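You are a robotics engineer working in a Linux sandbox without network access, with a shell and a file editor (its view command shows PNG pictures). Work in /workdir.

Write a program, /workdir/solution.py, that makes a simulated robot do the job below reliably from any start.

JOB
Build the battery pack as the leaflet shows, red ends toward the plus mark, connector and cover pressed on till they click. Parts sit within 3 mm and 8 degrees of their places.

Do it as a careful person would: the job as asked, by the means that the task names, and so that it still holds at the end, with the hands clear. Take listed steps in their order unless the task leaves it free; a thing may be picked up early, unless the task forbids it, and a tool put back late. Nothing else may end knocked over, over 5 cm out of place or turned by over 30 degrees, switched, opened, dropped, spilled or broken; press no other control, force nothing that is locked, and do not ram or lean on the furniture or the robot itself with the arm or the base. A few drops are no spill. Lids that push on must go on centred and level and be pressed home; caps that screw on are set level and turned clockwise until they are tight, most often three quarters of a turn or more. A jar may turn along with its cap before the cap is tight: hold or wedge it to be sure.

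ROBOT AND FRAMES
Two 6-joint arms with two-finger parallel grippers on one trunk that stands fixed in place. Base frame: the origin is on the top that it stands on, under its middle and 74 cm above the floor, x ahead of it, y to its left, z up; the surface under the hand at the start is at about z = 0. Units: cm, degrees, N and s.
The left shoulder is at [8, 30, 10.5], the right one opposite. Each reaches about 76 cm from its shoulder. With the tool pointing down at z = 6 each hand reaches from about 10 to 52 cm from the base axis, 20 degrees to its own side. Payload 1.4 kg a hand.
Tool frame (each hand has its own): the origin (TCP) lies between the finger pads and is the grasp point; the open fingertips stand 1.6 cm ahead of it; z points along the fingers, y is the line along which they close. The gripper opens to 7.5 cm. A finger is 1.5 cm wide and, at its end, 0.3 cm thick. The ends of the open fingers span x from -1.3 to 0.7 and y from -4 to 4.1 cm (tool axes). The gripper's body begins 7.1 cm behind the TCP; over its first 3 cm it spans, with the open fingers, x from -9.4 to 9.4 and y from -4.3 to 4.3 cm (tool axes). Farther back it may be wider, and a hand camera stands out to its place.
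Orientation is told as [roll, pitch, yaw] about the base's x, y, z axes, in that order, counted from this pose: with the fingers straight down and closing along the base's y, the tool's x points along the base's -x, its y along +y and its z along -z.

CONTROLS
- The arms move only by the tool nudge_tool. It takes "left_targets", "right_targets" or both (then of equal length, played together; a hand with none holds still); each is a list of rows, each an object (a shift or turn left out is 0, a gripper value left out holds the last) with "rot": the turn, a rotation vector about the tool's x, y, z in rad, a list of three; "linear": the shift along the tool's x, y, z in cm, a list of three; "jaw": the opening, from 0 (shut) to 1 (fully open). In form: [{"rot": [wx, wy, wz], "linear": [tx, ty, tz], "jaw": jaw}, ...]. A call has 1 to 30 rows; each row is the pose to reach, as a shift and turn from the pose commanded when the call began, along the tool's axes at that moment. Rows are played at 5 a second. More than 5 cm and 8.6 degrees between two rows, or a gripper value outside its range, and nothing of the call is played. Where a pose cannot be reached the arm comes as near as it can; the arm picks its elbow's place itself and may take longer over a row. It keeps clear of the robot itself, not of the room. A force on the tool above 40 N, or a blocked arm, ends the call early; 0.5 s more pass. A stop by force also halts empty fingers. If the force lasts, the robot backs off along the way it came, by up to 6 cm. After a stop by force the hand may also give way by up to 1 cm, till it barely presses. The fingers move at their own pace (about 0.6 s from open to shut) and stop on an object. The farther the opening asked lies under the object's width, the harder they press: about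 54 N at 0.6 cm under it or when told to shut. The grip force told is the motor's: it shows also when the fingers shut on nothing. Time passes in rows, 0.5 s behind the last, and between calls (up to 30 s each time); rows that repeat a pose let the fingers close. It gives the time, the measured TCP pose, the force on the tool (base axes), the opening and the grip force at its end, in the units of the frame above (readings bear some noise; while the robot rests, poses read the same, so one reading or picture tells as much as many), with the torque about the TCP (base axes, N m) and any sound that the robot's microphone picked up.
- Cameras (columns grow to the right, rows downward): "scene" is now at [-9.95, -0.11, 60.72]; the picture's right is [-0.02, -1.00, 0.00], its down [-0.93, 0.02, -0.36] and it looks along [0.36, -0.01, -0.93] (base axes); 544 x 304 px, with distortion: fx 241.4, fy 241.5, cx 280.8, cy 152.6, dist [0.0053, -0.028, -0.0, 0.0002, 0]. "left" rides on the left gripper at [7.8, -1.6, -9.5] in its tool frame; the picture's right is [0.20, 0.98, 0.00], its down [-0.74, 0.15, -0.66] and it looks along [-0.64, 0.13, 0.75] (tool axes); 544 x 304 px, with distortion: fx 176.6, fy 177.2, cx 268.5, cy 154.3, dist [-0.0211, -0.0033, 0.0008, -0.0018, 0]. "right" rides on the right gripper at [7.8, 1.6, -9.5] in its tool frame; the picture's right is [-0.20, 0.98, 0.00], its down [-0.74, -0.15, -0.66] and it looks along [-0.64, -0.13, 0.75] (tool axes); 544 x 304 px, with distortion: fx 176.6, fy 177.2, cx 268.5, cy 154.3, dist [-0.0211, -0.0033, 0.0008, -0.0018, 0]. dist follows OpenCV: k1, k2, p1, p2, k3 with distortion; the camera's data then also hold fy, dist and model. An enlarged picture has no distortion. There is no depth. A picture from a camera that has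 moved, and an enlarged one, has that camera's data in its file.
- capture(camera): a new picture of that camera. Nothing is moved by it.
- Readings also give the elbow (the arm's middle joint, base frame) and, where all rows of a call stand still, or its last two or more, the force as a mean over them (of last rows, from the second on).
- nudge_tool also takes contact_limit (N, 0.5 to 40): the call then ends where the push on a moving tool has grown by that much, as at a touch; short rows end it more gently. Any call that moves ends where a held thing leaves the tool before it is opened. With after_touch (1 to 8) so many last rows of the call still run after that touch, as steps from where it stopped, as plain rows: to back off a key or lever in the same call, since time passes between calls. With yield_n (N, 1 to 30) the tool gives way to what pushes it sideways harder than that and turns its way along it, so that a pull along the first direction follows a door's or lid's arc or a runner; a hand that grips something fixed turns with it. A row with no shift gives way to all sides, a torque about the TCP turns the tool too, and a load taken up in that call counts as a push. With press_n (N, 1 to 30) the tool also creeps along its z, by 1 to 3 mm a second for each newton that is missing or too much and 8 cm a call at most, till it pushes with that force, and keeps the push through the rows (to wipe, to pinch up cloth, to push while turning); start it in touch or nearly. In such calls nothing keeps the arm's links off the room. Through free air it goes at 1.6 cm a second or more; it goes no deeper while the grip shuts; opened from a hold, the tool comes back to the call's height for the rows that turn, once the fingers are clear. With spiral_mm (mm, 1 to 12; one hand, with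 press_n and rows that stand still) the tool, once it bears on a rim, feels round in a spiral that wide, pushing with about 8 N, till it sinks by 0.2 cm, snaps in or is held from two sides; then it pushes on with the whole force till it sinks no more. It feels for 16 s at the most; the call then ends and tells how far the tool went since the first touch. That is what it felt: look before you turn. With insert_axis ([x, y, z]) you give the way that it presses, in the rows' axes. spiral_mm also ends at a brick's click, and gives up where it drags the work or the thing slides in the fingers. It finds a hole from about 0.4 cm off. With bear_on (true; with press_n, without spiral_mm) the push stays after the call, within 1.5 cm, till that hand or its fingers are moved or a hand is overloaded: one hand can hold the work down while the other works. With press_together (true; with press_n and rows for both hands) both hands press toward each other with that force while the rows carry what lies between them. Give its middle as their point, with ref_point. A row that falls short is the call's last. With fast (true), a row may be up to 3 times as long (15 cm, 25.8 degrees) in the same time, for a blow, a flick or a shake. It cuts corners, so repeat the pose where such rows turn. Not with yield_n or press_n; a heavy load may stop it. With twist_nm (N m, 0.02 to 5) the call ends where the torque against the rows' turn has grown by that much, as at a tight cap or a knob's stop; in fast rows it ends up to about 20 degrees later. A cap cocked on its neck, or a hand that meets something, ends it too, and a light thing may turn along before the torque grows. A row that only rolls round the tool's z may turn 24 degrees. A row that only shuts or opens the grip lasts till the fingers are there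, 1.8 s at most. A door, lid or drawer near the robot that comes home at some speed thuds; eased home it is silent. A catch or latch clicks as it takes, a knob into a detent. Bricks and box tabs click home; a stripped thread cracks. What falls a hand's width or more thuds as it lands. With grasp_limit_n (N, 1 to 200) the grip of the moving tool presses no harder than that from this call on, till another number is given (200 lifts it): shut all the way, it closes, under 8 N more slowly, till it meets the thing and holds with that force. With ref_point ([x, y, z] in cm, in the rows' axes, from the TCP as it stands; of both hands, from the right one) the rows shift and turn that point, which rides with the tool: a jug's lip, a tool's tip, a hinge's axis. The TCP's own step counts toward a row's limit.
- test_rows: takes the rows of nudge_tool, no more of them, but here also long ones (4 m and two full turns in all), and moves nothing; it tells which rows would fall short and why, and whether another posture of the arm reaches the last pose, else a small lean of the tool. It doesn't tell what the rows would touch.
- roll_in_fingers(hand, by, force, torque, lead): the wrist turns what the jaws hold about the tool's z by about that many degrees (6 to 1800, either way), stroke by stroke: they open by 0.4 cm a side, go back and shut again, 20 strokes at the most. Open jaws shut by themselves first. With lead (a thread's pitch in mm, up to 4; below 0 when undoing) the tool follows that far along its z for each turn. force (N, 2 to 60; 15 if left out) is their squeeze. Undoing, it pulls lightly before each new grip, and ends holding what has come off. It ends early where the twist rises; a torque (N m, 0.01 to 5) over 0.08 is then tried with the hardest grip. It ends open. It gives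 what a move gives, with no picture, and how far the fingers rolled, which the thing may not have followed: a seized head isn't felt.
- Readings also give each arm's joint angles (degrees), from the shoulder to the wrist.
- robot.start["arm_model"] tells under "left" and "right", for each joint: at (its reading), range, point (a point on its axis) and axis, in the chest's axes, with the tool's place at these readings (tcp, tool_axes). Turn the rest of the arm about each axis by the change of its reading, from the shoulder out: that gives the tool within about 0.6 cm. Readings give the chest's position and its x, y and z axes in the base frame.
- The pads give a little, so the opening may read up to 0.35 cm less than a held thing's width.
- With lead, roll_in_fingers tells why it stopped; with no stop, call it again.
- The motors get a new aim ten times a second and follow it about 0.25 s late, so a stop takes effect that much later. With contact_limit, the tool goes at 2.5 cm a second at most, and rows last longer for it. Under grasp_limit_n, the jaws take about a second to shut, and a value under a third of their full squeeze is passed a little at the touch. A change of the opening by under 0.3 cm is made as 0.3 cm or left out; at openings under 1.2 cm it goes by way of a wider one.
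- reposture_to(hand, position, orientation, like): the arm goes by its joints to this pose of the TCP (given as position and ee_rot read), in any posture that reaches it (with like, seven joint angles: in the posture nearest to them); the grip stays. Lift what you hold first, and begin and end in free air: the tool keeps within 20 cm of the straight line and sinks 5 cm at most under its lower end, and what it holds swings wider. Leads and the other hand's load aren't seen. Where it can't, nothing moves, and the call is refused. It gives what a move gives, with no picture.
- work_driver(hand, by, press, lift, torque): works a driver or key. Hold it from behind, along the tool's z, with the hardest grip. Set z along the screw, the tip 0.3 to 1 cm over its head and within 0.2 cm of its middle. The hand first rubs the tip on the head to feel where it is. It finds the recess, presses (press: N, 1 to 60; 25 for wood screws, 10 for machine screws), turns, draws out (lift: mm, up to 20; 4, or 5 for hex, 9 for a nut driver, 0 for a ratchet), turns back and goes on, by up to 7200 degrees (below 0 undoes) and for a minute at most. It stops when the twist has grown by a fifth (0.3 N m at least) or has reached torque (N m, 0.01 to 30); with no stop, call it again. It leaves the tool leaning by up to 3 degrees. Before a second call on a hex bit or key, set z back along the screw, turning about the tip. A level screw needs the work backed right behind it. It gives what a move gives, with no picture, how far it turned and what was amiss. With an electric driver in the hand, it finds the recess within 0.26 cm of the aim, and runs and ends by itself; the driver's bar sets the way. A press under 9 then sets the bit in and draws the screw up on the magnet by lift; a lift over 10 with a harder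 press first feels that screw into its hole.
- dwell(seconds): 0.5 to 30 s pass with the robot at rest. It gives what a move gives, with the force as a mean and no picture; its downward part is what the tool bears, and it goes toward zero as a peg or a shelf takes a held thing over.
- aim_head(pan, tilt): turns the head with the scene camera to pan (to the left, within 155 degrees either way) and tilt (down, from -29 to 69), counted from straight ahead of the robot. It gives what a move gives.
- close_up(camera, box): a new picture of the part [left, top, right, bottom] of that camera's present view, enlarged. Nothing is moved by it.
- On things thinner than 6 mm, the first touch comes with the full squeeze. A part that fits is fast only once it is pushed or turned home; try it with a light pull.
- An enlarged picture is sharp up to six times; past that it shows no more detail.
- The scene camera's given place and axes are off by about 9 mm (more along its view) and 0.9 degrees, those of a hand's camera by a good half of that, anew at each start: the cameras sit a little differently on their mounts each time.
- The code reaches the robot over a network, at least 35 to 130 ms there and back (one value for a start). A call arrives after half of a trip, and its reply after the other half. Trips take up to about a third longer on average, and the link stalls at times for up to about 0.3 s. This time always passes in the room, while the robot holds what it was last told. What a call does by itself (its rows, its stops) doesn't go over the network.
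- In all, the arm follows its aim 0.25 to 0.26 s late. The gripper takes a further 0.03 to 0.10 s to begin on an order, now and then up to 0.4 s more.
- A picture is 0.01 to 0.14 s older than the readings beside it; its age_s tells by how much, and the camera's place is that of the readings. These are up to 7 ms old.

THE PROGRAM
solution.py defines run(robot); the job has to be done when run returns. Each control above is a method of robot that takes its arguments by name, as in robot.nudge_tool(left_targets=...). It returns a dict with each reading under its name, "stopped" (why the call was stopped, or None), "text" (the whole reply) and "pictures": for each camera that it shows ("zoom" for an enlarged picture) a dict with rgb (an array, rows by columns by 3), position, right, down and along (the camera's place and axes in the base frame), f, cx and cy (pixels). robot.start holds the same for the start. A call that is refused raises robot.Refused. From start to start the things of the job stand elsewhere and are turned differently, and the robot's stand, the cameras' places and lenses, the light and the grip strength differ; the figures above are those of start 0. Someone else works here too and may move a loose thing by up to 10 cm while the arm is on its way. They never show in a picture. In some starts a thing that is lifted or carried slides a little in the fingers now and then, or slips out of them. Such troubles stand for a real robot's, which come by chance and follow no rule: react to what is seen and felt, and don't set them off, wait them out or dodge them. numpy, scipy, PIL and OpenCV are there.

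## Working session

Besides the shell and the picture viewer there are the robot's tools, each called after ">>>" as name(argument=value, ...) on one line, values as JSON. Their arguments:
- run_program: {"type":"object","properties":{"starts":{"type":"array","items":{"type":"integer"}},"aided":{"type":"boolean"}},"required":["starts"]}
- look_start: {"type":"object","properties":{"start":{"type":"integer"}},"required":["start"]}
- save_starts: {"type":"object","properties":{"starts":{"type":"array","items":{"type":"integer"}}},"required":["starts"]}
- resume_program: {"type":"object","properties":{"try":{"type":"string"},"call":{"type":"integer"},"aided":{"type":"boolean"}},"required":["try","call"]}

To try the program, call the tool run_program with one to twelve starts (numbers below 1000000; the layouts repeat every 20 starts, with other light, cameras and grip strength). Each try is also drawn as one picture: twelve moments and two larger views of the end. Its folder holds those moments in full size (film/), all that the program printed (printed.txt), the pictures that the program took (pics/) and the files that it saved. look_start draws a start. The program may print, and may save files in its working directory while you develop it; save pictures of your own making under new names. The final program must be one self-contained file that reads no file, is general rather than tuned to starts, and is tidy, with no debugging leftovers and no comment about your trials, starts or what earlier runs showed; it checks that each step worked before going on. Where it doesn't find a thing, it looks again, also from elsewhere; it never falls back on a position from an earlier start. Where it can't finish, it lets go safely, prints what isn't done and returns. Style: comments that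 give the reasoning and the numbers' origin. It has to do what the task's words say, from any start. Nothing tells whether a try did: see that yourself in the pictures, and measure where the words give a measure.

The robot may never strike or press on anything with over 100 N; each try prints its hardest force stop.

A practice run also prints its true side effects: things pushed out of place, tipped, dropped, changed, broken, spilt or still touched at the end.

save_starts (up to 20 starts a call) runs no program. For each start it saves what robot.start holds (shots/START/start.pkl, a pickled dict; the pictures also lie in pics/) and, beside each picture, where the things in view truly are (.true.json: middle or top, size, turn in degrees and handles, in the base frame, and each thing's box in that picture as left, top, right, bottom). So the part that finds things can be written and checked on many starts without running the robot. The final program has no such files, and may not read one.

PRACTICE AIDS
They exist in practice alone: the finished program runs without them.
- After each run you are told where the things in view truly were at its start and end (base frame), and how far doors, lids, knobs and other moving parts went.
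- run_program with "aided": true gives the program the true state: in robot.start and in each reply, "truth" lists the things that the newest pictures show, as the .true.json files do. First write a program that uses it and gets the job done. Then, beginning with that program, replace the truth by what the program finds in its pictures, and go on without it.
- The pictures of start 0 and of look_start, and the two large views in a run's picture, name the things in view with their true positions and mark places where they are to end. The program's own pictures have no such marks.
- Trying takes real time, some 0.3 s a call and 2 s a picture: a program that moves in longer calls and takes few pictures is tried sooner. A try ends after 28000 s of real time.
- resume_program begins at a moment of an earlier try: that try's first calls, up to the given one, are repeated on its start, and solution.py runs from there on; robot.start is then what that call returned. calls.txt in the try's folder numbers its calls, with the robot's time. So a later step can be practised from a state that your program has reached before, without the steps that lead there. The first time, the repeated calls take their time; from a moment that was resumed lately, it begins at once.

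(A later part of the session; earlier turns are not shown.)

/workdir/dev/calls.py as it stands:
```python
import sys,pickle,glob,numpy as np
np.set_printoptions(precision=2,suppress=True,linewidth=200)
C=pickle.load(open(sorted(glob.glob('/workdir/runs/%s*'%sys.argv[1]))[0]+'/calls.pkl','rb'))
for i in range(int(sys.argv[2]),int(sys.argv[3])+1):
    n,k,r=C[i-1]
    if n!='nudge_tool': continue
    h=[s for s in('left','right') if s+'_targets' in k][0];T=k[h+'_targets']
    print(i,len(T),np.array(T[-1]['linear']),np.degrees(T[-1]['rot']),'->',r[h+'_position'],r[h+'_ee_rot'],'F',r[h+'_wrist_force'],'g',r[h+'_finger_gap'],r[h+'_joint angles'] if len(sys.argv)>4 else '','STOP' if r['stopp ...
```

```bash
cd /workdir && cat dev/src/40_job.py
```

```text
# ------------------------------------------------------------------------------- parts

SAFE = 4.6          # what travels stays this high; the pack reaches to 3.3
AMPLE = 2.2         # opened so much wider than a part, the fingers clear the lugs that hold it
TROUBLES = 20       # so many, and the job is given up
# Where a part is tried, along and across its seat; the lead-ins catch 0.12 to each side.
TAPS = [(0, 0), (0, 0), (-.14, 0), (.14, 0), (0, .16), (0, -.16), (-.28, 0), (.28, 0),
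        (-.14, .16), (.14, -.16), (-.14, -.16), (.14, .16)]
# A small sinking circle helps a part down the lead-ins; the soft arm follows only part of it.
WIGGLE = [(.4 * np.cos(a) * (i < 8), .4 * np.sin(a) * (i < 8), -.06 * i)
          for i, a in enumerate(np.arange(9) * np.pi / 4)]
HALF_TURN, TOPPLE, BACK = turn(180 * Z), turn(90 * X), frame(-7 * Z)


class Kind:
    """A sort of part: how to know it, hold it and set it in.

    depth: how far the fingertips reach down its sides. slides: places for them along it,
    toward the camera, the best first. entry: the height that its foot has to clear.
    proud: felt to stay higher than this over its seat, it has caught on a wall.
    room: how much wider than the part the fingers may open at the seat. catch: how high
    its catch, if it has one, holds it over its seat till it is pressed.
    """

    def __init__(self, name, shape, key, depth, slides, entry, proud, room=.8, catch=0, keyed=False):
        self.name, self.shape, self.key, self.entry, self.proud = name, shape, key, entry, proud
        self.release, self.catch = shape.size[1] + room, catch
        self.turns = np.array([HERE] if keyed else [HERE, HALF_TURN])
        self.width, self.halo = shape.size[1], Shape([centred(shape.size + .4, WHITE)])
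        holds = [(yaw, slide, .5 * rank) for yaw in (0, 180) for rank, slide in enumerate(slides)]
        if shape.size[0] < 5:       # a short part can be shifted about by its ends, too
            holds += [(90, 0, 1), (-90, 0, 1)]
        grasps, costs = [], []
        for (yaw, slide, cost), lean in itertools.product(holds, (0, 8, -8, 16, -16, 25, -25, 34, -34)):
            # Leaning about the closing line gains reach; the tip's lower corner keeps its depth.
            height = shape.high[2] - depth + np.ptp(TIP_X) / 2 * abs(np.sin(np.radians(lean)))
            grasps.append(turn(yaw * Z) @ frame((slide, 0, height), np.diag([1, -1, -1]))
                          @ turn(lean * Y) @ frame(-TIP_MIDDLE))
            costs.append(cost + (lean / 14) ** 2)
        self.grasps, self.costs = np.array(grasps), np.array(costs)
        self.endwise = np.abs(self.grasps[:, 0, 1]) > .5
        self.upright, self.forms = self, [self]
        if shape.size[2] > 2 * self.width:
            # A thin part topples when it falls. Flat, it is a kind of its own, and is held by
            # an end to leave room for the other hand.
            end = shape.size[0] / 2 - .6
            flat = Kind(name, shape.posed(TOPPLE), key, self.width - .05, (end, -end), entry, proud)
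            flat.upright = self
            self.forms.append(flat)

    def span(self, grasp):
        """The part's size between the fingers."""
        return self.shape.size[np.abs(grasp[:3, 1]).argmax()]

    def opening(self, grasp, wider=AMPLE):
        return min(self.span(grasp) + wider, WIDE)

    def raised(self, poses, height=SAFE):
        """The poses with the part's foot at a height."""
        foot = carry(poses, self.shape.box)[..., 2].min(-1)
        return shifted(poses, np.maximum(height - foot, 0)[..., None] * Z)


class Part:
    def __init__(self, kind, pose):
        self.kind, self.pose = kind, pose
        self.home = pose            # where it last stood free


BOARD = Kind("board", board_shape(), GREEN, .72, (0, 2.4, -2.4, 4.5, -4.5), RIM, .35)
PLATES = {name: Kind(f"{name} plate", plate_shape(colour), colour, .72, (0, .6, -.6), RIM, .35)
          for name, colour in (("blue", BLUE), ("white", WHITE), ("red", RED))}
CELL = Kind("cell", cell_shape(), TEAL, 1.22, (0, .8, -.8), FLOOR + 1.8, .85, room=.35, keyed=True)
CONNECTOR = Kind("connector", connector_shape(), YELLOW, .7, (0, .5, -.5), SOCKET_RIM, .3, catch=.15)
COVER = Kind("cover", cover_shape(), RED, .85, (1, 2.5, 4, 6), FLOOR + 1.8, .6, catch=.15, keyed=True)

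# The leaflet's steps, each with its parts and their seats. The plus mark is at -y.
TO_PLUS = turn(-90 * Z)
STEPS = [
    [Part(BOARD, frame((BOARD_X, 0, FLOOR + .9)) @ TO_PLUS)],
    [Part(PLATES[name], frame((-.365, PLATE_PITCH * place, FLOOR + .9)))
     for name, place in (("blue", 1.5), ("white", .5), ("white", -.5), ("red", -1.5))],
    [Part(CELL, frame((RIB_X + CHANNEL_PITCH * x, PLATE_PITCH * y, FLOOR + .9)) @ TO_PLUS)
     for x in (.5, -.5) for y in (1, 0, -1)],
    [Part(CONNECTOR, frame((0, SOCKET_Y, FLOOR + .8)))],
    [Part(COVER, frame((0, 0, RIM + .6)) @ TO_PLUS)],
]


def things(parts):
    return [(part.kind.shape, part.pose) for part in parts]


def clearance(group, points, far=3.):
    """The least room between a set of points (or each of several sets) and a group of things."""
    return np.min([shape.clearance(pose, points, far).min(-1) for shape, pose in group], 0)


def surest(fits):
    return max(fits, key=lambda fit: fit.quality)


def around(shape, pose, margin):
    return carry(pose, shape.box + margin * np.sign(shape.box))


# --------------------------------------------------------------------------------- job

class Job:
    def __init__(self, robot):
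        self.rig = Rig(robot)
        self.open = [seat for step in STEPS for seat in step]
        self.loose, self.built = [], []
        self.unchecked = None       # seat, arm and hand pose of a part just set in
        self.pads, self.leaflets = [], []
        self.clearings = None       # the bare table round each point of TABLE_GRID
        self.busy = None
        self.head_mount = None      # from the head camera's read pose to its true one
        self.failures = []          # arms and hand poses that have gone wrong
        self.stray = None           # a part that may lie anyhow near its pose
        self.phantoms = []          # parts that a close look didn't find where they seemed to be

    def others(self, *but):
        """Everything on the table that is known."""
        return [(JIG, HERE), *self.pads, *things(p for p in self.loose + self.built if p not in but)]

    @property
    def tall(self):
        return [*self.leaflets, (ROBOT, self.rig.base)]

    # -- looking

    def find_jig(self, view):
        """Fixes the frame on the jig, and learns the head camera's mount from it."""
        search, told = Search(view, [TABLE_TOP]), view.pose
        search.hide([arm.limbs for arm in self.rig.arms])
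        found = search.find(JIG, JIG_BLUE, lambda p: norm(p, axis=1) < 75)
        if not found or found[0][1] < .6:
            raise Trouble("the jig isn't to be seen")
        fit = Fit(JIG, found[0][0], [view], [], (.7, .7, 1, .03, .03, 1.5), reaches=(14, 6, 2.5))
        # The camera's own place is the less sure one: the jig stands on the table.
        sight = fit.pose[:3, 3] - view.eye
        self.rig.base = inv(shifted(fit.pose, -sight * fit.pose[2, 3] / sight[2]))
        view.pose = inv(fit.pose) @ told
        self.head_mount = inv(self.rig.base @ told) @ view.pose
        self.pads, self.leaflets = list(search.pads()), search.leaflets()

    def survey(self):
        """Looks over the table with the head's camera."""
        self.park()
        self.rig.call("aim_head", pan=0, tilt=60)
        view = self.rig.look("scene", zoom=2.85)
        if self.head_mount is None:
            self.find_jig(view)
        else:
            view.pose = view.pose @ self.head_mount
        self.loose = []
        self.clearings = self.collect(view, [arm.limbs for arm in self.rig.arms]).clearings(TABLE_GRID)

    def fit_loose(self, kind, guess, view, others, doubt=1):
        """Fits a part that rests on its foot; the long cover may lie aslant on a mat's edge."""
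        spread = (.3, .3, .3, .03, 1.5, 2) if kind is COVER else (.2, .2, .003, .03, .2, 3)
        reach = max(doubt * view.f / norm(guess[:3, 3] - view.eye) / 2, 5)
        return Fit(kind.shape, guess, [view], others, np.multiply(spread, (doubt, doubt, 1, 1, 1, 1)),
                   guess, (reach, max(reach / 3, 4), 2.5))

    def fit_along(self, kind, pose, view, others, doubt=1):
        """Shade can hide a white plate's end, and the board's chips can be taken for each
        other; so these are tried farther along their length, too."""
        slides = (0, 1, -1, 2, -2) if kind.key in (WHITE, GREEN) else (0,)
        return surest(self.fit_loose(kind, guess, view, others, doubt)
                      for guess in pose @ frame(np.outer(slides, X)))

    def identify(self, search, kind, region, others):
        """Fits of a kind in a view, the surest first. Their merit is the share of colour
        times the share of edges that fit."""
        found = []
        for pose, share in search.find(kind.shape, kind.key, region):
            fit = self.fit_along(kind, pose, search.view, others)
            if clearance(others, fit.pose[None, :3, 3]) > -.1:      # not inside another thing
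                found.append((share * fit.quality, fit))
        note("   identify", kind.name, [(round(float(m), 2), *p.pose[:2, 3].round(1).tolist()) for m, p in found])
        return sorted(found, key=lambda f: -f[0])

    def collect(self, view, hidden):
        """Adds the parts that are still wanted and that a view shows."""
        search = Search(view, [TABLE_TOP, *self.pads])
        search.hide([*hidden, (JIG, HERE), *self.tall, *things(self.built)])
        # Large parts first: their red and white is then not taken for a plate's.
        for kind in (COVER, CELL, BOARD, CONNECTOR, *PLATES.values()):
            search.hide([(p.kind.halo, p.pose) for p in self.loose])
            count = sum(seat.kind is kind for seat in self.open) - len(self.known(kind))
            if count > 0:
                found = self.identify(search, kind, self.near_work, self.others())
                self.loose += [Part(kind, fit.pose) for merit, fit in found
                               if self.credible(kind, fit.pose, merit)][:count]
        return search

    def credible(self, kind, pose, merit):
        """Even in shade a part shows half its colour and half its edges. More is asked of white,
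        which any glint passes for, and where a close look has found nothing before."""
        doubts = sum(p.kind is kind and norm(between(p.pose, pose)[:3]) < 3 for p in self.phantoms)
        outside = JIG.clearance(HERE, carry(pose, kind.shape.box)).min() > -.3
        return outside and merit > .24 + .1 * (doubts + (kind.key == WHITE))

    def look_round(self, arm):
        self.collect(arm.look(zoom=1.9), [arm.fingers, self.rig.partner(arm).limbs])

    def known(self, kind):
        return [part for part in self.loose if part.kind is kind]

    def taken(self, kind, pose, but=None):
        """Whether another part of the kind is known to be at a pose."""
        return any(part.kind is kind and norm(between(part.pose, pose)[:3]) < 1.3
                   for part in self.loose + self.built if part is not but)

    def comb(self, kind):
        """Looks for a part with the hands' cameras, from all round each arm's foot."""
        for arm, swing in itertools.product(self.rig.arms, (130, 90, 50, 10, -30)):
            self.park(but=arm)
            self.swing(arm, np.r_[swing, DRAWN_IN[1], 0])
            self.look_round(arm)
            if self.known(kind):
                return
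        missed = [part for part in self.phantoms if part.kind is kind]
        raise Trouble(f"no {kind.name} is to be seen", *missed[-1:])

    def near_work(self, points):
        """Where parts may lie: round the jig, but not on a leaflet, which pictures them too."""
        free = clearance(self.tall, points[:, None] + 5 * Z) > 0
        return free & (norm(points, axis=1) < 46) & (carry(inv(self.rig.base), points)[:, 0] > -8)

    def calibrate(self, arm):
        """Finds where the hand's camera sits, from the fingers in its picture."""
        for gap, spread, reaches in ((7., (.4, .4, .3, .5, .5, .5), (40, 16, 6, 3)),
                                     (1.5, (.1, .1, .05, .1, .1, .1), (8, 3))):
            arm.set_gap(gap)
            shape, hand = arm.fingers
            view = arm.look(carry(hand, np.array(list(itertools.product(
                (-3, 1.5), (-gap / 2 - 2, gap / 2 + 2), (-3, 2.5))))), 2.3)
            fit = Fit(shape, hand, [view], self.others(), spread, frame(hand[:3, 3]), reaches)
            # Where the camera sits unusually far off, one fit gets only part of the way.
            again = Fit(shape, fit.pose, [view], self.others(), spread, reaches=reaches)
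            fit = again if again.quality > fit.quality + .2 else fit
            if fit.quality < .3:
                raise Trouble("the fingers aren't to be made out")
            arm.mount = inv(fit.pose) @ view.pose

    def anchor(self, arm, view):
        """Corrects a hand camera's view by the jig in it; gives the hand's true pose."""
        shape, sway, others = JIG, np.repeat((.3, 1), 3), self.others()[1:]
        if self.open[0].kind is COVER:
            # The cover's edges look like the case's, and the strip left to see tells little.
            shape, sway, others = BED, .4 * sway, [(CASE, HERE), *others]

        def fitted(doubt, reaches):
            hand = view.pose @ inv(arm.mount)
            held = [(arm.load.kind.shape, hand @ arm.grip)] if arm.load else []
            return Fit(shape, HERE, [view], [(arm.fingers[0], hand), *held, *others],
                       doubt * sway, frame(hand[:3, 3]), reaches)

        fit = fitted(1, (16, 6, 3))
        if fit.quality < .55:       # the case's many parallel edges can be taken for each other
            fit = surest([fit, fitted(2, (32, 12, 6, 3))])
        view.pose = inv(fit.pose) @ view.pose
        fit = fitted(.2, (2.5,))
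        view.pose = inv(fit.pose) @ view.pose
        if fit.quality < .25:
            raise Trouble("the jig isn't to be made out")
        return view.pose @ inv(arm.mount)

    def sight_jig(self, arm, view):
        arm.learn(self.anchor(arm, view))

    def touch_jig(self, arm):
        """Pictures tell the fingers' distance from the camera to 3 mm only. A look while
        they stand on the case's floor tells it better."""
        poses = np.array([seat.pose for seat in STEPS[2]])
        cost = self.efforts(arm, CELL, CELL.grasps, poses, []) + CELL.costs
        place, grasp = np.unravel_index(cost.argmin(), cost.shape)
        hand = poses[place] @ CELL.grasps[grasp]
        self.travel(arm, shifted(hand, 3 * Z), 0)
        self.sight_jig(arm, self.look_at_tips(arm))
        arm.trim(shifted(hand, .8 * Z), .1)
        arm.shift(-2.4 * Z, longest=(.4, 8))
        view = self.look_at_tips(arm)
        hand = self.anchor(arm, view)
< truncated lines 290-709 >
...k_in(arm, pose)
        arm.set_gap(part.kind.release)
        part.pose, arm.load = pose, None
        self.built.append(part)
        self.unchecked = seat, arm, pose @ grasp

    def check(self, seat, arm, hand):
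        """Makes sure of the part that was set in last. If it doesn't sit, it is taken out."""
        part, kind = self.built[-1], seat.kind
        # A picture tells heights poorly, so touch has the last word; but not on the connector,
        # whose middle rises too little when one end rides on the socket's low rim.
        seated = (self.looks_seated(arm, part, hand)
                  or kind is not CONNECTOR and self.feels_seated(part))
        if seated and (not kind.catch or self.press_home(part)):
            self.open.remove(seat)
            self.unchecked = None
            return
        self.unchecked, self.stray = None, self.built.pop()
        if looker := self.locate(part):
            self.fetch(looker, part)
        raise Trouble(f"the {kind.name} doesn't sit in its seat")

    def set_down(self, arm, pose):
        """Stands the held part on the table and lets it go."""
        part = arm.load
        self.travel(arm, part.kind.raised(pose) @ inv(arm.grip))
        arm.trim(shifted(pose, .7 * Z) @ inv(arm.grip), .2)
        arm.shift(-1.6 * Z, longest=(.25, 8))
        arm.relax()
        arm.set_gap(part.kind.opening(inv(arm.grip)))
        part.pose, arm.load = pose, None
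        self.loose.append(part)
        self.rise(arm)

    def free_hands(self):
        """Gets the hands up and empty, whatever has gone wrong."""
        for arm in self.rig.arms:
            self.rise(arm, 8)       # over the arms' feet, too
            if not (part := arm.load):
                continue
            places = np.array([*self.clear_places(part), part.home])
            cost = self.efforts(arm, part.kind, inv(arm.grip)[None], places, self.others())
            if part.kind is COVER and np.isinf(cost.min()):     # it has no room but on the pack
                self.place(arm, self.open[0], self.open[0].pose, inv(arm.grip))
                self.rise(arm)
            else:
                cost[-1] = 10       # its old place is the second choice
                self.set_down(arm, places[cost.argmin()])

    # -- getting back what has fallen

    def look_twice(self, part):
        """An arm, and its searches of two views of a part's place, from 4.5 cm to either side.
        Where the place is hard to reach they are taken from nearer the jig's front."""
        place, ways = part.pose, np.array(list(itertools.product(range(0, 180, 30), (0, 5, 10))))
        spots = (*place[:2, 3], SAFE + 1.2) + ways[:, 1:] * unit((-10, 0, 0) - place[:3, 3] * (1, 1, 0))
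        yaws = np.degrees(np.arctan2(place[1, 0], place[0, 0])) + ways[:, :1]
        pairs = (frame(spots) @ turn(yaws * Z))[:, None] @ frame(np.outer((-4.5, 4.5), Y))
        cost = np.array([self.efforts(arm, CELL, CELL.grasps, np.vstack(pairs), [], WIDE)
                         .reshape(len(pairs), 2, -1).sum(1) + CELL.costs + (arm is not self.busy)
                         + 3 * np.sin(np.radians(ways[:, :1])) + ways[:, 1:] for arm in self.rig.arms])
        a, pair, grasp = np.unravel_index(cost.argmin(), cost.shape)
        arm, searches = self.rig.arms[a], []
        for hand in pairs[pair] @ CELL.grasps[grasp]:
            self.failures.append((arm, hand))
            self.travel(arm, hand, WIDE)
            self.failures.pop()
            view = arm.look(zoom=1.9)
            # The jig makes the view more exact, unless the cover hides an unknown part of it.
            if JIG.clearance(HERE, place[None, :3, 3], 9) < 6 and part.kind is not COVER:
                self.sight_jig(arm, view)
            searches.append(Search(view, []))
            searches[-1].hide([arm.fingers, *self.tall, *[(p.kind.halo, p.pose) for p in self.loose]])
        return arm, searches

    def may_rest(self, kind, pose):
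        """Whether a part could lie so: the right way up for its kind, on something and in nothing."""
        def gap(*but):
            others = [TABLE_TOP, *self.others(*but)]
            skins = np.vstack([carry(at, shape.skin[0]) for shape, at in others])
            return min(clearance(others, carry(pose, kind.shape.skin[0])),
                       clearance([(kind.shape, pose)], skins))

        inside = self.built if kind is COVER else []        # the cover is hollow
        return pose[2, 2] > .6 and gap() < .7 and gap(*inside) > -.55 and not self.taken(kind, pose)

    def guesses(self, part, first, second):
        """Kinds and rough poses for a stray part: in a seat, or within 13 cm of where it was
        lost, on the table, the jig, the case or the cells."""
        def near(points):
            return norm((points - part.pose[:3, 3])[..., :2], axis=-1) < 13

        yield from ((seat.kind, seat.pose) for seat in self.open
                    if seat.kind is part.kind.upright and near(seat.pose[:3, 3]))
        for kind, level in itertools.product(part.kind.upright.forms, (.01, FLOOR, RIM, FLOOR + 1.8)):
            first.supports = [(Shape([centred((400, 400, level), TABLE)]), frame(level / 2 * Z))]
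            found = [pose for pose, _ in first.find(kind.shape, kind.key, near)]
            for pose in [pose for pose in found if not self.taken(kind, pose)][:2]:
                pose = first.climb(kind.shape, kind.key, pose, second)[-1]
                if kind is CELL:        # it is round, so any side may count as its top
                    pose = pose @ turn(np.degrees(np.arctan2(-pose[2, 1], pose[2, 2])) * X)
                yield from ((kind, pose), (kind, pose @ HALF_TURN))

    def locate(self, part):
        """Finds how a stray part lies; gives the arm that has seen it, if any."""
        self.loose = [other for other in self.loose if other is not part]
        for _ in range(2):
            arm, searches = self.look_twice(part)
            found = [(0, None, None)]
            for kind, guess in self.guesses(part, *searches):
                fit = Fit(kind.shape, guess, [search.view for search in searches], self.others(),
                          (.2, .15, .2, .1 if kind is CELL else 5, 2, 2), guess)
                if self.may_rest(kind, fit.pose):
                    shares = [s.score(kind.shape, kind.key, fit.pose[None])[1] for s in searches]
                    found.append((np.mean(shares) * fit.quality, kind, fit.pose))
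            note("   located", [(round(float(m), 2), f is f.upright, *p[:3, 3].round(1).tolist()) for m, f, p in sorted(found[1:], key=lambda f: -f[0])[:4]])
            merit, kind, pose = max(found, key=lambda f: f[0])
            if merit < .2:
                self.phantoms.append(part)
                return None
            before, part.kind, part.pose = part.pose, kind, pose
            if norm(between(before, pose)[:2]) < 4:     # else it is looked at from nearer
                break
        return arm

    def fetch(self, looker, part):
        """Takes a part up however it lies, and turns it upright. It may lie among other things,
        so the fingers open only a little wider than it is."""
        kind, wider = part.kind, (1.2, .5)
        cost = np.array([[self.efforts(arm, kind, kind.grasps, part.pose[None], self.others(), w)[0]
                          + kind.costs + 2 * (arm is not looker) - w for w in wider]
                         for arm in self.rig.arms])
        if np.isinf(cost.min()):
            raise Trouble(f"no grasp reaches the {kind.name}")
        a, w, g = np.unravel_index(cost.argmin(), cost.shape)
        arm, grasp = self.rig.arms[a], kind.grasps[g]
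        note("   fetch", arm.side, wider[w], grasp[:3, 3], grasp[:3, 2], cost.min().round(1), part.pose[:3, 3], part.pose[:3, 2])
        self.failures.append((arm, part.pose @ grasp))
        over = kind.shape.high[2] - carry(grasp, TIP * Z)[2] + .7
        hover = part.pose @ frame(over * Z)
        self.travel(arm, kind.raised(hover) @ grasp, kind.opening(grasp, wider[w]))
        arm.trim(hover @ grasp, .07)
        # A flat part has to be taken right at the ground, so the fingers go on till they bear.
        arm.shift(-(over + .5 * (kind is not kind.upright)) * part.pose[:3, 2], longest=(.4, 8))
        arm.relax()
        self.take_hold(arm, part)
        self.rise(arm)
        self.sight_load(arm, self.look_at_tips(arm, kind), first=True)
        if kind is not kind.upright:
            self.hand_over(arm)
        self.stray = None

    def meeting(self, giver, taker):
        """Where two hands can both hold a toppled part, each leaning by 45 degrees to its own
        side: the pose of the part as an upright one, and both grasps on it."""
        kind = giver.load.kind.upright
        poses = np.array([self.rig.base @ frame((x, 0, z)) @ turn(yaw * Z) @ turn(roll * X)
                          for x, z, yaw, roll in itertools.product(
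                              (24, 32), (12, 17), range(0, 360, 30), (-45, 45))])

        def costs(arm, grasps):
            return sum(self.efforts(arm, kind, grasps @ step, poses, []) for step in (HERE, BACK))

        taking, plans = costs(taker, kind.grasps) + kind.costs, []
        for held in inv(giver.grip @ giver.load.kind.turns @ TOPPLE):
            cost = taking + costs(giver, held[None])
            for g, grasp in enumerate(kind.grasps):
                fingers, body = (carry(grasp, points) for points in hand_points(kind.opening(grasp)))
                cost[:, g] += (12 * max(.8 - giver.fingers[0].clearance(held, fingers).min(), 0)
                               + max(6 - cdist(body, carry(held, hand_points(0)[1])).min(), 0))
            p, g = np.unravel_index(cost.argmin(), cost.shape)
            plans.append((cost.min(), poses[p], held, kind.grasps[g]))
        cost, *plan = min(plans, key=lambda plan: plan[0])
        note("   hand over", cost.round(1), (inv(self.rig.base) @ plan[0])[:3, 3], plan[0][:3, 0], plan[1][:3, 3], plan[1][:3, 0], plan[2][:3, 3], plan[2][:3, 0])
        if cost > 15:
            raise Trouble(f"the hands can't pass the {kind.name} between them")
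        return plan

    def hand_over(self, giver):
        """Stands a toppled part up by passing it to the other hand, at right angles to the first."""
        taker = self.rig.partner(giver)
        lying, (pose, held, grasp) = giver.load, self.meeting(giver, taker)
        part, views = Part(lying.kind.upright, pose), []
        # Each hand comes and goes along its own fingers.
        self.travel(giver, pose @ held @ BACK)
        self.swing(taker, taker.solve((pose @ grasp @ BACK)[None])[1][0], part.kind.opening(grasp))
        try:
            giver.trim(pose @ held, .2)
            for aside in (-2.5, 2.5):
                taker.trim(pose @ grasp @ frame((0, aside, -3.5)), .5)
                views.append(taker.look(around(part.kind.shape, pose, 1.5), 2.))
            fit = Fit(part.kind.shape, giver.hand @ inv(held), views, [giver.fingers, *self.others()],
                      np.repeat((.4, 3), 3), reaches=(28, 10, 4, 2.5))
            if fit.quality < .3:
                raise Trouble(f"the {part.kind.name} isn't to be made out in the other hand")
            part.pose, part.home = fit.pose, lying.home
            for short in (2, 0):
                taker.trim(fit.pose @ grasp @ frame(-short * Z), .1)
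            self.take_hold(taker, part)
            giver.load = None
            giver.set_gap(giver.gap + 1.2)
        finally:
            for arm in sorted((giver, taker), key=lambda arm: arm.load is not None):
                arm.play([arm.commanded @ BACK])

    def retrieve(self):
        """Sees to a stray part. It may have fallen into a seat, or stand well where it is."""
        part = self.stray
        if arm := self.locate(part):
            kind, corners = part.kind, carry(part.pose, part.kind.shape.box)
            seats = [(seat, pose) for seat in self.open for pose in seat.pose @ kind.turns
                     if seat.kind is kind
                     and np.all(np.abs(between(pose, part.pose)) < (.35, .35, .45, 8, 8, 8))]
            if seats:
                seat, part.pose = seats[0]
                self.built.append(part)
                self.unchecked = seat, *self.handiest(part)
            # A thin part's roll is hard to tell from above, and the pads right up to 30 degrees.
            elif (kind is not kind.upright or np.any(np.abs(part.pose[2, :2]) > (.14, .5))
                  or corners[:, 2].min() > .9 or JIG.clearance(HERE, corners).min() < 1):
                self.fetch(arm, part)
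        self.stray = None

    # -- the whole job

    def advance(self):
        """Brings one more part to its seat, or nearer to it."""
        seats = next(seats for step in STEPS if (seats := [seat for seat in step if seat in self.open]))
        kind = seats[0].kind
        if not self.known(kind):
            self.comb(kind)
        # A hand pose counts as a failure till it has proved good, so another is tried next.
        for _ in range(3):
            arm, part, grasp, seat, pose = self.plan(seats)
            self.failures.append((arm, part.pose @ grasp))
            self.pick(arm, part, grasp)
            if arm.load:
                break
        else:
            raise Trouble(f"the {kind.name} keeps turning up elsewhere")
        self.failures[-1] = arm, pose @ grasp
        if seat:
            self.place(arm, seat, pose, grasp)
        else:
            self.set_down(arm, pose)
        self.failures.pop()

    def build(self):
        """After any trouble the hands are freed and the table is looked over anew."""
        for _ in range(TROUBLES):
            try:
                self.free_hands()
                if self.stray:
                    self.retrieve()
                    self.free_hands()
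                self.survey()
                for arm in self.rig.arms:
                    if not arm.met_jig:
                        self.meet_jig(arm)
                while self.open:
                    if not self.unchecked:
                        self.advance()
                    if self.unchecked:
                        self.check(*self.unchecked)
                return
            except self.rig.mishaps as mishap:
                note("TROUBLE", mishap)
                print(f"Trouble: {mishap}.")
                self.stray = getattr(mishap, "stray", None) or self.stray

    def withdraw(self):
        """Lets go of what is still held and takes the hands clear."""
        for _ in range(3):
            with contextlib.suppress(*self.rig.mishaps):
                self.free_hands()
                self.park()
                return
        print("Not done: the hands aren't clear.")


def run(robot):
    job = Job(robot)
    try:
        job.build()
    finally:
        job.withdraw()
    if job.open:
        print("Not done:", ", ".join(seat.kind.name for seat in job.open))
    else:
        print("The pack is built.")
```

```bash
cd /workdir && awk -F'[][]' '$2>=120 && $2<=190' runs/065_start8019/notes.txt | cut -c1-170 | tail -50; python3 dev/calls.py runs/065_start8019 178 189 | cut -c1-250
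```

```text
[129] left [ 0.21  0.06  1.21  0.5  -1.8   0.09] 0 -0.16
[131]    fit166 fitted jig q0.83 n924 [ 0.02  0.08 -0.04  0.01 -0.08  0.11  0.01]
[131]    load q0.38 [ 0.04 -0.01  0.   -0.    0.    0.01] 
[131]    miss [0.17 0.33 0.1 ]
[137] left [ 0.02 -0.35  1.2   0.42 -1.19  0.21] -0.28 0
[139]    fit170 fitted jig q0.85 n905 [ 0.02 -0.03  0.02  0.01  0.05 -0.05  0.01]
[139]    load q0.39 [ 0.02 -0.    0.    0.    0.    0.01] 
[139]    miss [0.14 0.53 0.22]
[142]    fit174 fitted jig q0.85 n916 [-0.1   0.11 -0.03 -0.02 -0.06  0.26  0.01]
[142]    load q0.32 [-0.   -0.    0.    0.    0.    0.01] 
[142]    miss [0.13 0.15 0.16]
[146] left [ 0.03  0.11  0.66  0.31 -0.8  -0.17] 0.28 0
[148]    fit178 fitted jig q0.85 n919 [ 0.05 -0.09  0.07 -0.06  0.02 -0.24  0.01]
[148]    load q0.35 [-0.02  0.   -0.    0.   -0.   -0.02] 
[148]    miss [0.1  0.28 0.32]
[158] left [-0.16 -0.23  1.32  0.56 -1.31  0.03] -0.14 0.16
[160]    fit182 fitted jig q0.83 n952 [ 0.05 -0.01 -0.03  0.11  0.02 -0.07  0.01]
[160]    load q0.36 [-0.07  0.   -0.   -0.   -0.   -0.02] 
[160]    miss [0.42 0.46 0.2 ]
[169] left [ 0.17  0.19  1.22  0.72 -1.24 -0.21] 0.14 -0.16
[171]    fit186 fitted jig q0.84 n921 [ 0.02 -0.04 -0.   -0.07 -0.03 -0.03  0.01]
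[171]    load q0.37 [ 0.08 -0.    0.   -0.    0.    0.02] 
[171]    miss [0.06 0.39 0.12]
[177] left [ 0.08 -0.34  1.18 -0.08 -0.75  0.27] -0.14 -0.16
[179]    fit190 fitted jig q0.84 n910 [-0.03  0.02 -0.01 -0.02  0.01  0.14  0.01]
[179]    load q0.37 [ 0.   -0.    0.    0.    0.    0.01] 
[179]    miss [0.23 0.5  0.07]
[182]    fit194 fitted jig q0.84 n929 [-0.09  0.14 -0.05  0.    0.02  0.23  0.01]
[182]    load q0.36 [ 0. -0.  0.  0.  0.  0.] 
[182]    miss [0.22 0.13 0.21]
[187] left [-0.02  0.14  0.61  0.31 -1.23  0.  ] 0.14 0.16
[188] TROUBLE the board doesn't go into its seat
[190] set_down right t=337Traceback (most recent call last):
  File "/workdir/dev/calls.py", line 3, in <module>
    C=pickle.load(open(sorted(glob.glob('/workdir/runs/%s*'%sys.argv[1]))[0]+'/calls.pkl','rb'))
                       ~~~~~~~~~~~~~~~~~~~~~~~~~~~~~~~~~~~~~~~~~~~~~~~~~~^^^
IndexError: list index out of range
```

```bash
cd /workdir && sed -n 285,520p dev/src/40_job.py
```

```text
        self.sight_jig(arm, self.look_at_tips(arm))
        arm.trim(shifted(hand, .8 * Z), .1)
        arm.shift(-2.4 * Z, longest=(.4, 8))
        view = self.look_at_tips(arm)
        hand = self.anchor(arm, view)
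        tip = min(carry(hand, hand_points(0)[0]), key=lambda point: point[2])
        ray = tip - view.eye
        note("   touch", round(tip[2] - FLOOR, 2))
        if abs(tip[2] - FLOOR) < .6:
            arm.move_origin(ray / ray[2] * (FLOOR - tip[2]) @ hand[:3, :3])
        arm.relax()
        self.rise(arm)

    def meet_jig(self, arm):
        """An arm's first looks at the jig, from three postures, teach it its errors."""
        stands = np.array([frame((x, y, 10)) @ turn(yaw * Z) @ turn((180 + lean) * Y)
                           for x, y, yaw, lean in itertools.product(
                               (-12, -4, 0), (-9, 0, 9), range(-90, 91, 30), (0, -15, -30))])
        cameras = stands @ arm.mount
        cost = np.array([angle(c[:3, 2], -c[:3, 3]) for c in cameras]) / 10
        # The black fingers are measured at the first stand, clear of the black case and cover.
        eyes, tips = cameras[:, None, :3, 3], carry(stands, np.array([(0, 0, TIP), (-3, 0, -2)]))
        ground = eyes + (tips - eyes) * eyes[..., 2:] / (eyes - tips)[..., 2:]
        dark = [(JIG, HERE), *things(p for p in self.loose if p.kind is COVER)]
        shaded = clearance(dark, ground) < 4
        for first in (True, False, False):
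            _, joints, room = arm.solve(stands)
            best = np.argmin(cost + 100 * (room < 6) + 20 * first * shaded)
            self.travel(arm, stands[best])
            if first:
                self.calibrate(arm)
                view = arm.look()
                found = Search(view, [TABLE_TOP]).find(JIG, JIG_BLUE, lambda p: norm(p, axis=1) < 20)
                if not found:
                    raise Trouble("the hand's camera doesn't see the jig")
                view = arm.rig.look(arm.side, inv(found[0][0]) @ view.pose, around(JIG, HERE, 1), 1.8)
                view.pose = inv(Fit(JIG, HERE, [view], [], (.4, .4, .6, 3, 3, 2),
                                    reaches=(24, 10, 4)).pose) @ view.pose
            else:
                view = arm.look(around(JIG, HERE, 0), 1.8)
            self.sight_jig(arm, view)
            cost += 6 * np.exp(-(norm(joints - joints[best], axis=1) / 50) ** 2)
        self.touch_jig(arm)
        arm.met_jig = True

    def sight_part(self, arm, part, view):
        """Finds a loose part's pose anew in a view of the hand's camera: by its colours, and
        by its edges alone, as a face in the arm's shadow loses its colour. True if it lies
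        about where it was thought to; otherwise its grasp has to be planned again."""
        kind, before, others = part.kind, part.pose, [arm.fingers, *self.others(part)]
        search = Search(view, [TABLE_TOP, *self.pads])
        search.hide([arm.fingers])
        # Moved along its length, the cover still fits by its sides; only its red patch tells.
        far = 11 if kind is COVER else 2
        found = self.identify(search, kind, lambda p: kind.shape.clearance(before, p) < far, others)
        fits = [fit for _, fit in found if not self.taken(kind, fit.pose, but=part)]
        fit = surest([*fits[:1], self.fit_along(kind, before, view, others, 2.5)])
        note("   sighted", [round(float(f.quality), 2) for f in (*fits[:1], fit)], between(before, fit.pose))
        # A round cell shows few edges. Bright metal can show 0.45 of a white plate's, and the
        # cover's sides make half of its own.
        if fit.quality > {CELL: .35, PLATES["white"]: .48, COVER: .55}.get(kind, .42):
            part.pose = max(fit.pose @ kind.turns, key=lambda p: p[:3, 0] @ before[:3, 0])
            return norm(between(before, part.pose) / (2.5, 2.5, 2.5, 15, 15, 15)) < 1
        count = len(self.known(kind))
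        self.loose.remove(part)
        self.phantoms.append(part)
        self.look_round(arm)
        if len(self.known(kind)) < count:
            raise Trouble(f"the {kind.name} isn't where it was")
        return False

    def sight_load(self, arm, view, first=False):
        """Finds how the held part sits in the fingers. One view tells too little of its depth
        and pitch; those are kept as they were when it was taken. Between the pads it can only
        slide along, so a later look moves it across only if that fits much better."""
        kind, pose = arm.load.kind, arm.hand @ arm.grip
        closing, up = arm.hand[:3, 1], pose[:3, 2]
        pivot = frame(carry(arm.hand, (TIP - .3) * Z), np.c_[np.cross(closing, up), closing, up])
        free, slid = (Fit(kind.shape, pose, [view], [arm.fingers, *self.others()], spread, pivot)
                      for spread in ((.15, .04, .003, .03, .03, .3), (.2, .002, .003, .02, .02, .02)))
        fit = free if first or free.quality > slid.quality + .2 else slid
        note("   load q%.2f" % fit.quality, fit.step[:6], "FREE" * (fit is free and not first))
        if fit.quality < .1:
            raise Trouble(f"the {kind.name} isn't to be made out in the fingers")
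        arm.grip = inv(arm.hand) @ fit.pose

    def still_there(self, arm, part):
        """A last look from right over a part: someone else may have moved it meanwhile."""
        view = self.look_at_tips(arm, part.kind)
        fit = self.fit_loose(part.kind, part.pose, view, [arm.fingers, *self.others(part)])
        note("   last %s q%.2f n%d" % (part.kind.name, fit.quality, fit.count), between(part.pose, fit.pose))
        return fit.quality > .25

    def look_at_tips(self, arm, kind=CELL):
        """One picture of the fingertips, a part's near half and what lies round them."""
        half = min(kind.shape.size[0] / 2, 5.5)
        return arm.look(carry(arm.hand, np.array([(half + 1, 0, 2), (-1, 0, 2)])), 2.)

    # -- planning

    def efforts(self, arm, kind, grasps, poses, obstacles, wider=AMPLE):
        """What each grasp costs at each pose; without end where it can't be had."""
        hands = (poses[:, None] @ grasps).reshape(-1, 4, 4)
        above = (kind.raised(poses)[:, None] @ grasps).reshape(-1, 4, 4)
        readings, joints, room = arm.solve(np.vstack([hands, above]))
        room = room.reshape(2, -1).min(0)
        cost = np.where(room > 3, np.maximum(10 - room, 0) / 4, np.inf)
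        # With the elbow bent by over 135 degrees the gripper comes close to its own arm;
        # by under 38, a small step of the hand is a large one of the joints.
        elbow = joints[:, 2].reshape(2, -1)
        cost += (np.maximum(elbow[0] - 135, 0) + np.maximum(38 - elbow.min(0), 0)) / 2
        for failed, hand in self.failures:
            if failed is arm:
                cost += 5 * np.exp(-np.sum((between(hands, hand) / (3, 3, 3, 25, 25, 25)) ** 2, 1))
        able = np.flatnonzero(np.isfinite(cost))
        opened = [hand_points(kind.opening(grasp, wider)) for grasp in grasps]
        fingers, body = (np.array(points)[able % len(grasps)] for points in zip(*opened))
        for at, points, keep, group in (
                (hands, fingers, .4, [*obstacles, *self.leaflets]),
                (hands, body, 1.5, [*obstacles, *self.leaflets, TABLE_TOP]),
                (readings, np.hstack([fingers, body]), 1., [(ROBOT, HERE)])):
            clear = clearance(group, carry(at[able], points), keep + 1.5)
            cost[able] += np.where(clear > keep - 1, 12 * np.maximum(keep - clear, 0), np.inf)
        # The robot halts its hand up to 2 cm short of its own body, so more room there is better.
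        cost[able] += 2 * np.maximum(2.5 - clear, 0)
        return cost.reshape(len(poses), -1)

    def clear_places(self, part):
        """Poses in which a part could stand on the bare table, the nearest to the jig first."""
        shape = part.kind.shape
        # The fingers want 2 cm round it; the table counts as clear along its middle line.
        line = np.linspace(-.5, .5, 7)[:, None] * shape.size[0] * X
        spots = TABLE_GRID[::2, ::6][self.clearings[::2, ::6] > 2 + shape.size[1] / 2]
        turns = turn(np.arange(0, 360, 45)[:, None] * Z)
        poses = (frame(spots - shape.low[2] * Z)[:, None] @ turns).reshape(-1, 4, 4)
        lines = carry(poses, line)
        cells = np.round(lines - TABLE_GRID[0, 0])[..., :2].astype(int)
        cells = np.clip(cells, 0, np.subtract(self.clearings.shape, 1))
        room = self.clearings[cells[..., 0], cells[..., 1]].min(1)
        poses = poses[np.minimum(room, clearance(self.others(part), lines, 5)) > 2 + shape.size[1] / 2]
        return poses[np.argsort(norm(poses[:, :2, 3], axis=1), kind="stable")][:240]

    def plan(self, seats):
        """The arm, the part, the grasp, the seat and the pose to go on with. Parts of a kind
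        are shared out among their seats so that as many as can go straight in. Where none
        can, the seat is None and the pose a place on the table from which the part can."""
        kind = seats[0].kind
        seats = [seat for seat in seats if seat.kind is kind]
        parts = self.known(kind)

        def costs(poses, obstacles):        # by pose, arm and grasp
            return np.stack([self.efforts(arm, kind, kind.grasps, np.array(poses), obstacles)
                             for arm in self.rig.arms], 1)

        taking = np.vstack([costs([part.pose], self.others(part)) for part in parts]) + kind.costs
        taking += [[.3 * (arm is not self.busy)] for arm in self.rig.arms]
        seating = np.array([costs(seat.pose @ kind.turns, []) for seat in seats])
        seating[..., kind.endwise] = np.inf
        direct = taking[:, None, None] + seating
        least = np.minimum(direct.min((2, 3, 4)), 1e3)
        p, s = min(zip(*linear_sum_assignment(least)), key=lambda pair: least[pair])
        if least[p, s] > 10 and len(places := self.clear_places(parts[p])):
            resting = costs(places, self.others(parts[p]))
            onward = (resting + kind.costs + seating[s].min(0)).min((1, 2), keepdims=True)
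            detour = taking[p] + resting + onward
            if detour.min() + 6 < least[p, s]:
                place, a, g = np.unravel_index(detour.argmin(), detour.shape)
                return self.rig.arms[a], parts[p], kind.grasps[g], None, places[place]
        if least[p, s] == 1e3:
            raise Trouble(f"no grasp brings the {kind.name} to its seat")
        t, a, g = np.unravel_index(direct[p, s].argmin(), direct[p, s].shape)
        return self.rig.arms[a], parts[p], kind.grasps[g], seats[s], seats[s].pose @ kind.turns[t]

    # -- moving

    @staticmethod
    def routes(start, end):
        """Ways between joint angles, the plainest first: straight or drawn in, and with the
        wrist turned on the way, afterwards or beforehand."""
        shorter = max(start, end, key=lambda joints: joints[2])[1:5]
        for wrist, (share, via) in itertools.product(
                ((start[5], end[5]), start[5], end[5]),
                ((0, shorter), (.5, DRAWN_IN[0]), (1, DRAWN_IN[0]), (1, DRAWN_IN[1]), (1, shorter))):
            stops = np.array([start, start, end, end])
            stops[1:3, 1:5] += share * (via - stops[1:3, 1:5])
            stops[1:3, 5] = wrist
            yield np.vstack([np.linspace(a, b, int(norm(b - a) / 5) + 2)[1:]
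                             for a, b in zip(stops, stops[1:]) if norm(b - a) > 0] + [end])

    def leeway(self, hands, readings, points, robot=ROBOT):
        """The room that a hand's points have from what stands tall. The way to the robot's
        own body is told better by the readings than through the jig's frame."""
        return np.min([clearance([(robot, HERE)], carry(readings, points)),
                       *[clearance([leaflet], carry(hands, points)) for leaflet in self.leaflets]], 0)

    def swing(self, arm, end, gap=None):
        """Takes the arm to joint angles, by the way that keeps best off what stands tall."""
        bodies = [(np.vstack(hand_points(max(arm.gap, gap or 0))), ROBOT)]
        if arm.load:
            edges = np.vstack(np.linspace(*np.split(arm.load.kind.shape.box, 2), 9))
            bodies.append((carry(arm.grip, edges), POSTS))
        least = np.inf
        for joints in self.routes(arm.joints, end):
            hands, readings = arm.hands_at(joints), arm.linkage.forward(joints)[0]
            lowest = np.min([carry(hands, points)[..., 2].min(1) for points, _ in bodies], 0)
            lift = np.maximum(min(SAFE, lowest[-1]) - lowest, 0)[:, None] * Z
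            hands, readings = shifted(hands, lift), shifted(readings, lift)
            clear = [self.leeway(hands, readings, *body) for body in bodies]
            # 2.5 cm of room are enough; one close pass counts for more than many fair ones.
            risk = np.sum(np.maximum(2.5 - np.array(clear), 0) ** 4)
            if risk < .7 * least - .1:
                least, poses = risk, readings
            if least < .1:
                break
        if not arm.play(list(poses), gap):
            raise Trouble("the arm was stopped on its way")

    def travel(self, arm, hand, gap=None):
        self.park(but=arm)
        _, (end,), (room,) = arm.solve(hand[None])
        if room < 0:
            raise Trouble("a pose is out of reach")
        self.swing(arm, end, gap)

    def park(self, but=None):
        """One arm works at a time, while the other is parked."""
        for arm in self.rig.arms:
            if arm is not but and norm(arm.joints - PARKED) > 10:
                self.swing(arm, PARKED)
        self.busy = but

    def rise(self, arm, height=SAFE):
        """Lifts the hand and its load to the height for travelling."""
        points = carry(arm.hand @ arm.grip, arm.load.kind.shape.box) if arm.load else arm.tips
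        arm.shift(max(height + .2 - points[:, 2].min(), 0) * Z, longest=(1.2, 8))
        note("   rise lag", round(norm(between(arm.read, arm.commanded)[:3]), 2)) if norm(between(arm.read, arm.commanded)[:3]) > .7 else 0
```

```bash
cd /workdir && sed -n 520,712p dev/src/40_job.py
```

```text
        note("   rise lag", round(norm(between(arm.read, arm.commanded)[:3]), 2)) if norm(between(arm.read, arm.commanded)[:3]) > .7 else 0
        # A free hand comes to rest within a centimetre of its command.
        if arm.load and norm(between(arm.read, arm.commanded)[:3]) > 1.6:
            arm.relax()
            part = arm.unload()
            arm.set_gap(arm.gap + 1)
            raise Trouble(f"the {part.kind.name} is held back by something", part)

    def step_aside(self, arm, kind, hand):
        """Thin parts are looked at between the open fingers from 4 cm beside the hand's pose,
        where their faces show."""
        aside = frame(np.sign(arm.mount[1, 3]) * 4 * (kind is not COVER) * Y)
        stands = hand @ np.array([aside, inv(aside), HERE])
        readings, _, room = arm.solve(stands)
        good = (room > 1) & (self.leeway(stands, readings, np.vstack(hand_points(WIDE))) > 2.2)
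        self.travel(arm, stands[np.argmax(good | (0, 0, 1))], WIDE)

    def feel(self, arm, level):
        """Sets the fingertips on what lies under them, with about 3 N; tells how far over
        a level that is, or without end if the arm was stopped on the way."""
        # Near its own body the robot cuts a move short. If it lets the hand go on by 0.4 cm
        # after that, it was the ground that held the hand back.
        landed = (arm.shift((level - .7 - arm.tips[:, 2].min()) * Z, longest=(.4, 8))
                  or arm.shift(-.4 * Z))
        arm.relax()
        return arm.tips[:, 2].min() - level if landed else np.inf

    def sound(self, arm, part):
        """How much higher than thought the ground beside a part is, if it is free to touch.
        The hand is never 0.9 cm off, so then it has met something else."""
        ground = part.pose[2, 3] + part.kind.shape.low[2]
        landed = arm.tips + (ground + .35 - arm.tips[:, 2].min()) * Z
        if clearance(self.others(part), landed) < .25:
            return 0
        over = self.feel(arm, ground)
        note("   sound", round(over, 2))
        return over if over < .9 else 0

    def pick(self, arm, part, grasp):
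        """Takes a part up, unless it turns out to lie elsewhere."""
        kind = part.kind
        self.step_aside(arm, kind, kind.raised(part.pose) @ grasp)
        view = arm.look(around(kind.shape, part.pose, 1), 2 if kind.shape.size[0] > 10 else 2.6)
        if not self.sight_part(arm, part, view):
            return
        over = kind.shape.high[2] - carry(grasp, TIP * Z)[2] + .5
        self.travel(arm, kind.raised(part.pose) @ grasp, kind.opening(grasp))
        arm.trim(shifted(part.pose @ grasp, over * Z), .1)
        if not self.still_there(arm, part):
            return self.rise(arm)
        if kind is not COVER:
            sight = part.pose[:3, 3] - view.eye
            part.pose = shifted(part.pose, sight / sight[2] * self.sound(arm, part))
        arm.trim(part.pose @ grasp, .07)
        self.take_hold(arm, part)
        self.loose.remove(part)
        part.home = part.pose
        self.sight_load(arm, self.look_at_tips(arm, kind), first=True)
        self.rise(arm)

    def take_hold(self, arm, part):
        kind = part.kind
        arm.set_gap(0)
        # The pads square the part up and centre it.
        grip = inv(arm.hand) @ part.pose
        square = Rotation.align_vectors([Y], [grip[:3, :3] @ np.round(grip[1, :3])])[0].as_matrix()
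        grip = frame(grip[:3, 3] * (1, 0, 1), square @ grip[:3, :3])
        # Shut on a part, the fingers press with about 54 N.
        if not arm.grips(kind.span(inv(grip))) or arm.reading("grasp_force") < 20:
            arm.set_gap(kind.opening(inv(grip)))
            raise Trouble(f"the fingers didn't close on the {kind.name}", part)
        arm.load, arm.grip = part, grip

    def line_up(self, arm, pose):
        """Brings the held part just over a pose. The readings are good for a short way only,
        so it is looked at till the last correction is a small one."""
        kind = arm.load.kind
        goal = kind.raised(pose, kind.entry + .45)
        for _ in range(4):
            view = self.look_at_tips(arm, kind)
            self.sight_jig(arm, view)
            self.sight_load(arm, view)
            miss = carry(arm.hand @ arm.grip, kind.shape.box) - carry(goal, kind.shape.box)
            note("   miss", np.abs(miss).max(0))
            near = np.abs(miss).max() < .5
            arm.trim(goal @ inv(arm.grip), .04 if near else .15)
            if near:
                return

    def work_in(self, arm, pose):
        """Lowers the held part into its seat.

        The soft arm gives about 5 N for each centimetre that the command lies beyond what it
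        touches. A part that bears on a wall jams when it is dragged, so it is lifted and
        set on again a little aside.
        """
        kind = arm.load.kind
        self.travel(arm, kind.raised(pose) @ inv(arm.grip))
        depth = min(kind.entry - carry(pose, kind.shape.box)[:, 2].min(), 1.8)
        away = -unit(np.cross(np.cross(Z, arm.hand[:3, 0]), Z))
        # Glare lengthens the part's near end, so it seems 0.06 cm nearer the camera than it
        # is. A plate's far wall has no lead-in, so plates keep 0.05 toward the near one.
        aim = shifted(pose, -.06 * away * (kind is not COVER) - .05 * X * (kind in PLATES.values()))
        wall, limit = 0, kind.proud
        for tap, (along, across) in enumerate(TAPS):
            self.line_up(arm, shifted(aim, along * away + across * np.cross(Z, away)))
            down = (arm.hand @ arm.grip)[2, 3] - pose[2, 3] + max(.9 - depth, 0)
            arm.shift(-down * Z, longest=(.25, 8))
            if kind is not CELL:
                arm.play(shifted(arm.commanded, WIGGLE))
            arm.relax()
            held = arm.hand @ arm.grip
            miss = between(pose, held)
            note("left", miss, along, across)
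            if norm(miss[:2]) < .6 and miss[2] < limit:
                return
            # A wall's top is felt 0.1 cm too high. If it seems higher still, the part hangs
            # lower than thought, and so lies farther along the camera's line of sight.
            ray, lower = held[:3, 3] - (arm.hand @ arm.mount)[:3, 3], miss[2] - depth - .1
            if tap == 0 and lower > .12:
                arm.grip = inv(arm.hand) @ shifted(held, -ray / ray[2] * min(lower, .5))
            height = between(pose, arm.hand @ arm.grip)[2]
            if height > kind.proud:
                # Heights may all be felt too high or too low. A wall's top, once felt, shows
                # that: the seat lies well under it.
                wall = max(wall, height)
                limit = np.clip(wall - depth + kind.catch + .1, kind.proud, kind.proud + .2)
                limit = min(limit, wall - .2)
            arm.shift(max(depth + .6 - height, .5) * Z)
        raise Trouble(f"the {kind.name} doesn't go into its seat")

    def looks_seated(self, arm, part, hand):
        self.rise(arm)
        self.step_aside(arm, part.kind, shifted(hand, 3 * Z))
        view = arm.look(around(part.kind.shape, part.pose, 0), 2.)
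        self.sight_jig(arm, view)
        fit = Fit(part.kind.shape, part.pose, [view], [arm.fingers, *self.others(part)],
                  (.05, .003, .3, .03, 2, .03), part.pose, (16, 6, 3))
        note("seated", part.kind.name, between(part.pose, fit.pose).round(2), round(fit.quality, 2))
        # With one end on a wall a part slopes by 4 degrees or more.
        return -.4 < fit.step[2] < .2 + part.kind.catch and abs(fit.step[4]) < 3 and fit.quality > .15

    def handiest(self, part):
        """An arm, and its hand's pose with the fingertips on the middle of a part's top. The
        arm at work and its present posture are the best known."""
        kind = part.kind
        touches = shifted(kind.grasps, kind.shape.high * Z - carry(kind.grasps, TIP_MIDDLE[None])[:, 0])
        cost = np.array([self.efforts(arm, kind, touches, part.pose[None], [])[0] + kind.costs
                         + 5 * (arm is not self.busy)
                         + norm(between(arm.hand, part.pose @ touches)[:, 3:], axis=1) / 30
                         for arm in self.rig.arms])
        a, t = np.unravel_index(cost.argmin(), cost.shape)
        return self.rig.arms[a], part.pose @ touches[t]

    def poise(self, part, gap):
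        """Brings fingertips over the middle of a part's top."""
        arm, hand = self.handiest(part)
        self.travel(arm, part.kind.raised(part.pose) @ inv(part.pose) @ hand, gap)
        self.sight_jig(arm, self.look_at_tips(arm, part.kind))
        arm.trim(shifted(hand, 1.2 * Z), .07)
        return arm, hand

    def feels_seated(self, part):
        """With one end on a wall, a part's middle stands 0.45 cm too high."""
        arm, _ = self.poise(part, 0)
        over = self.feel(arm, carry(part.pose, part.kind.shape.high * Z)[2])
        note("   felt", round(over, 2))
        self.rise(arm)
        return abs(over - part.kind.catch) < .3

    def press_home(self, part):
        """Presses on the part's middle; true once its catch is heard. Through a grip the
        bending wrist would prise it up again, and on a single point it would tip; so the
        fingertips stand on it, a little apart."""
        arm, hand = self.poise(part, .4 * part.kind.width)
        for _ in range(16):
            # Catches take at 24 N at the most; the robot stops itself at 40 N.
            if self.rig.latched or arm.reading("wrist_force")[2] > 30:
                break
            drift = np.clip(between(hand, arm.hand)[:3], -.2, .2) * (1, 1, 0)
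            arm.shift(-.7 * Z - drift, longest=(.25, 8))
            note("   press", between(hand, arm.hand), arm.reading("wrist_force"))
        arm.relax()
        self.rise(arm)
        return self.rig.latched

    def place(self, arm, seat, pose, grasp):
        part = arm.load
        self.rig.latched = False
        self.work_in(arm, pose)
        arm.set_gap(part.kind.release)
        part.pose, arm.load = pose, None
        self.built.append(part)
```

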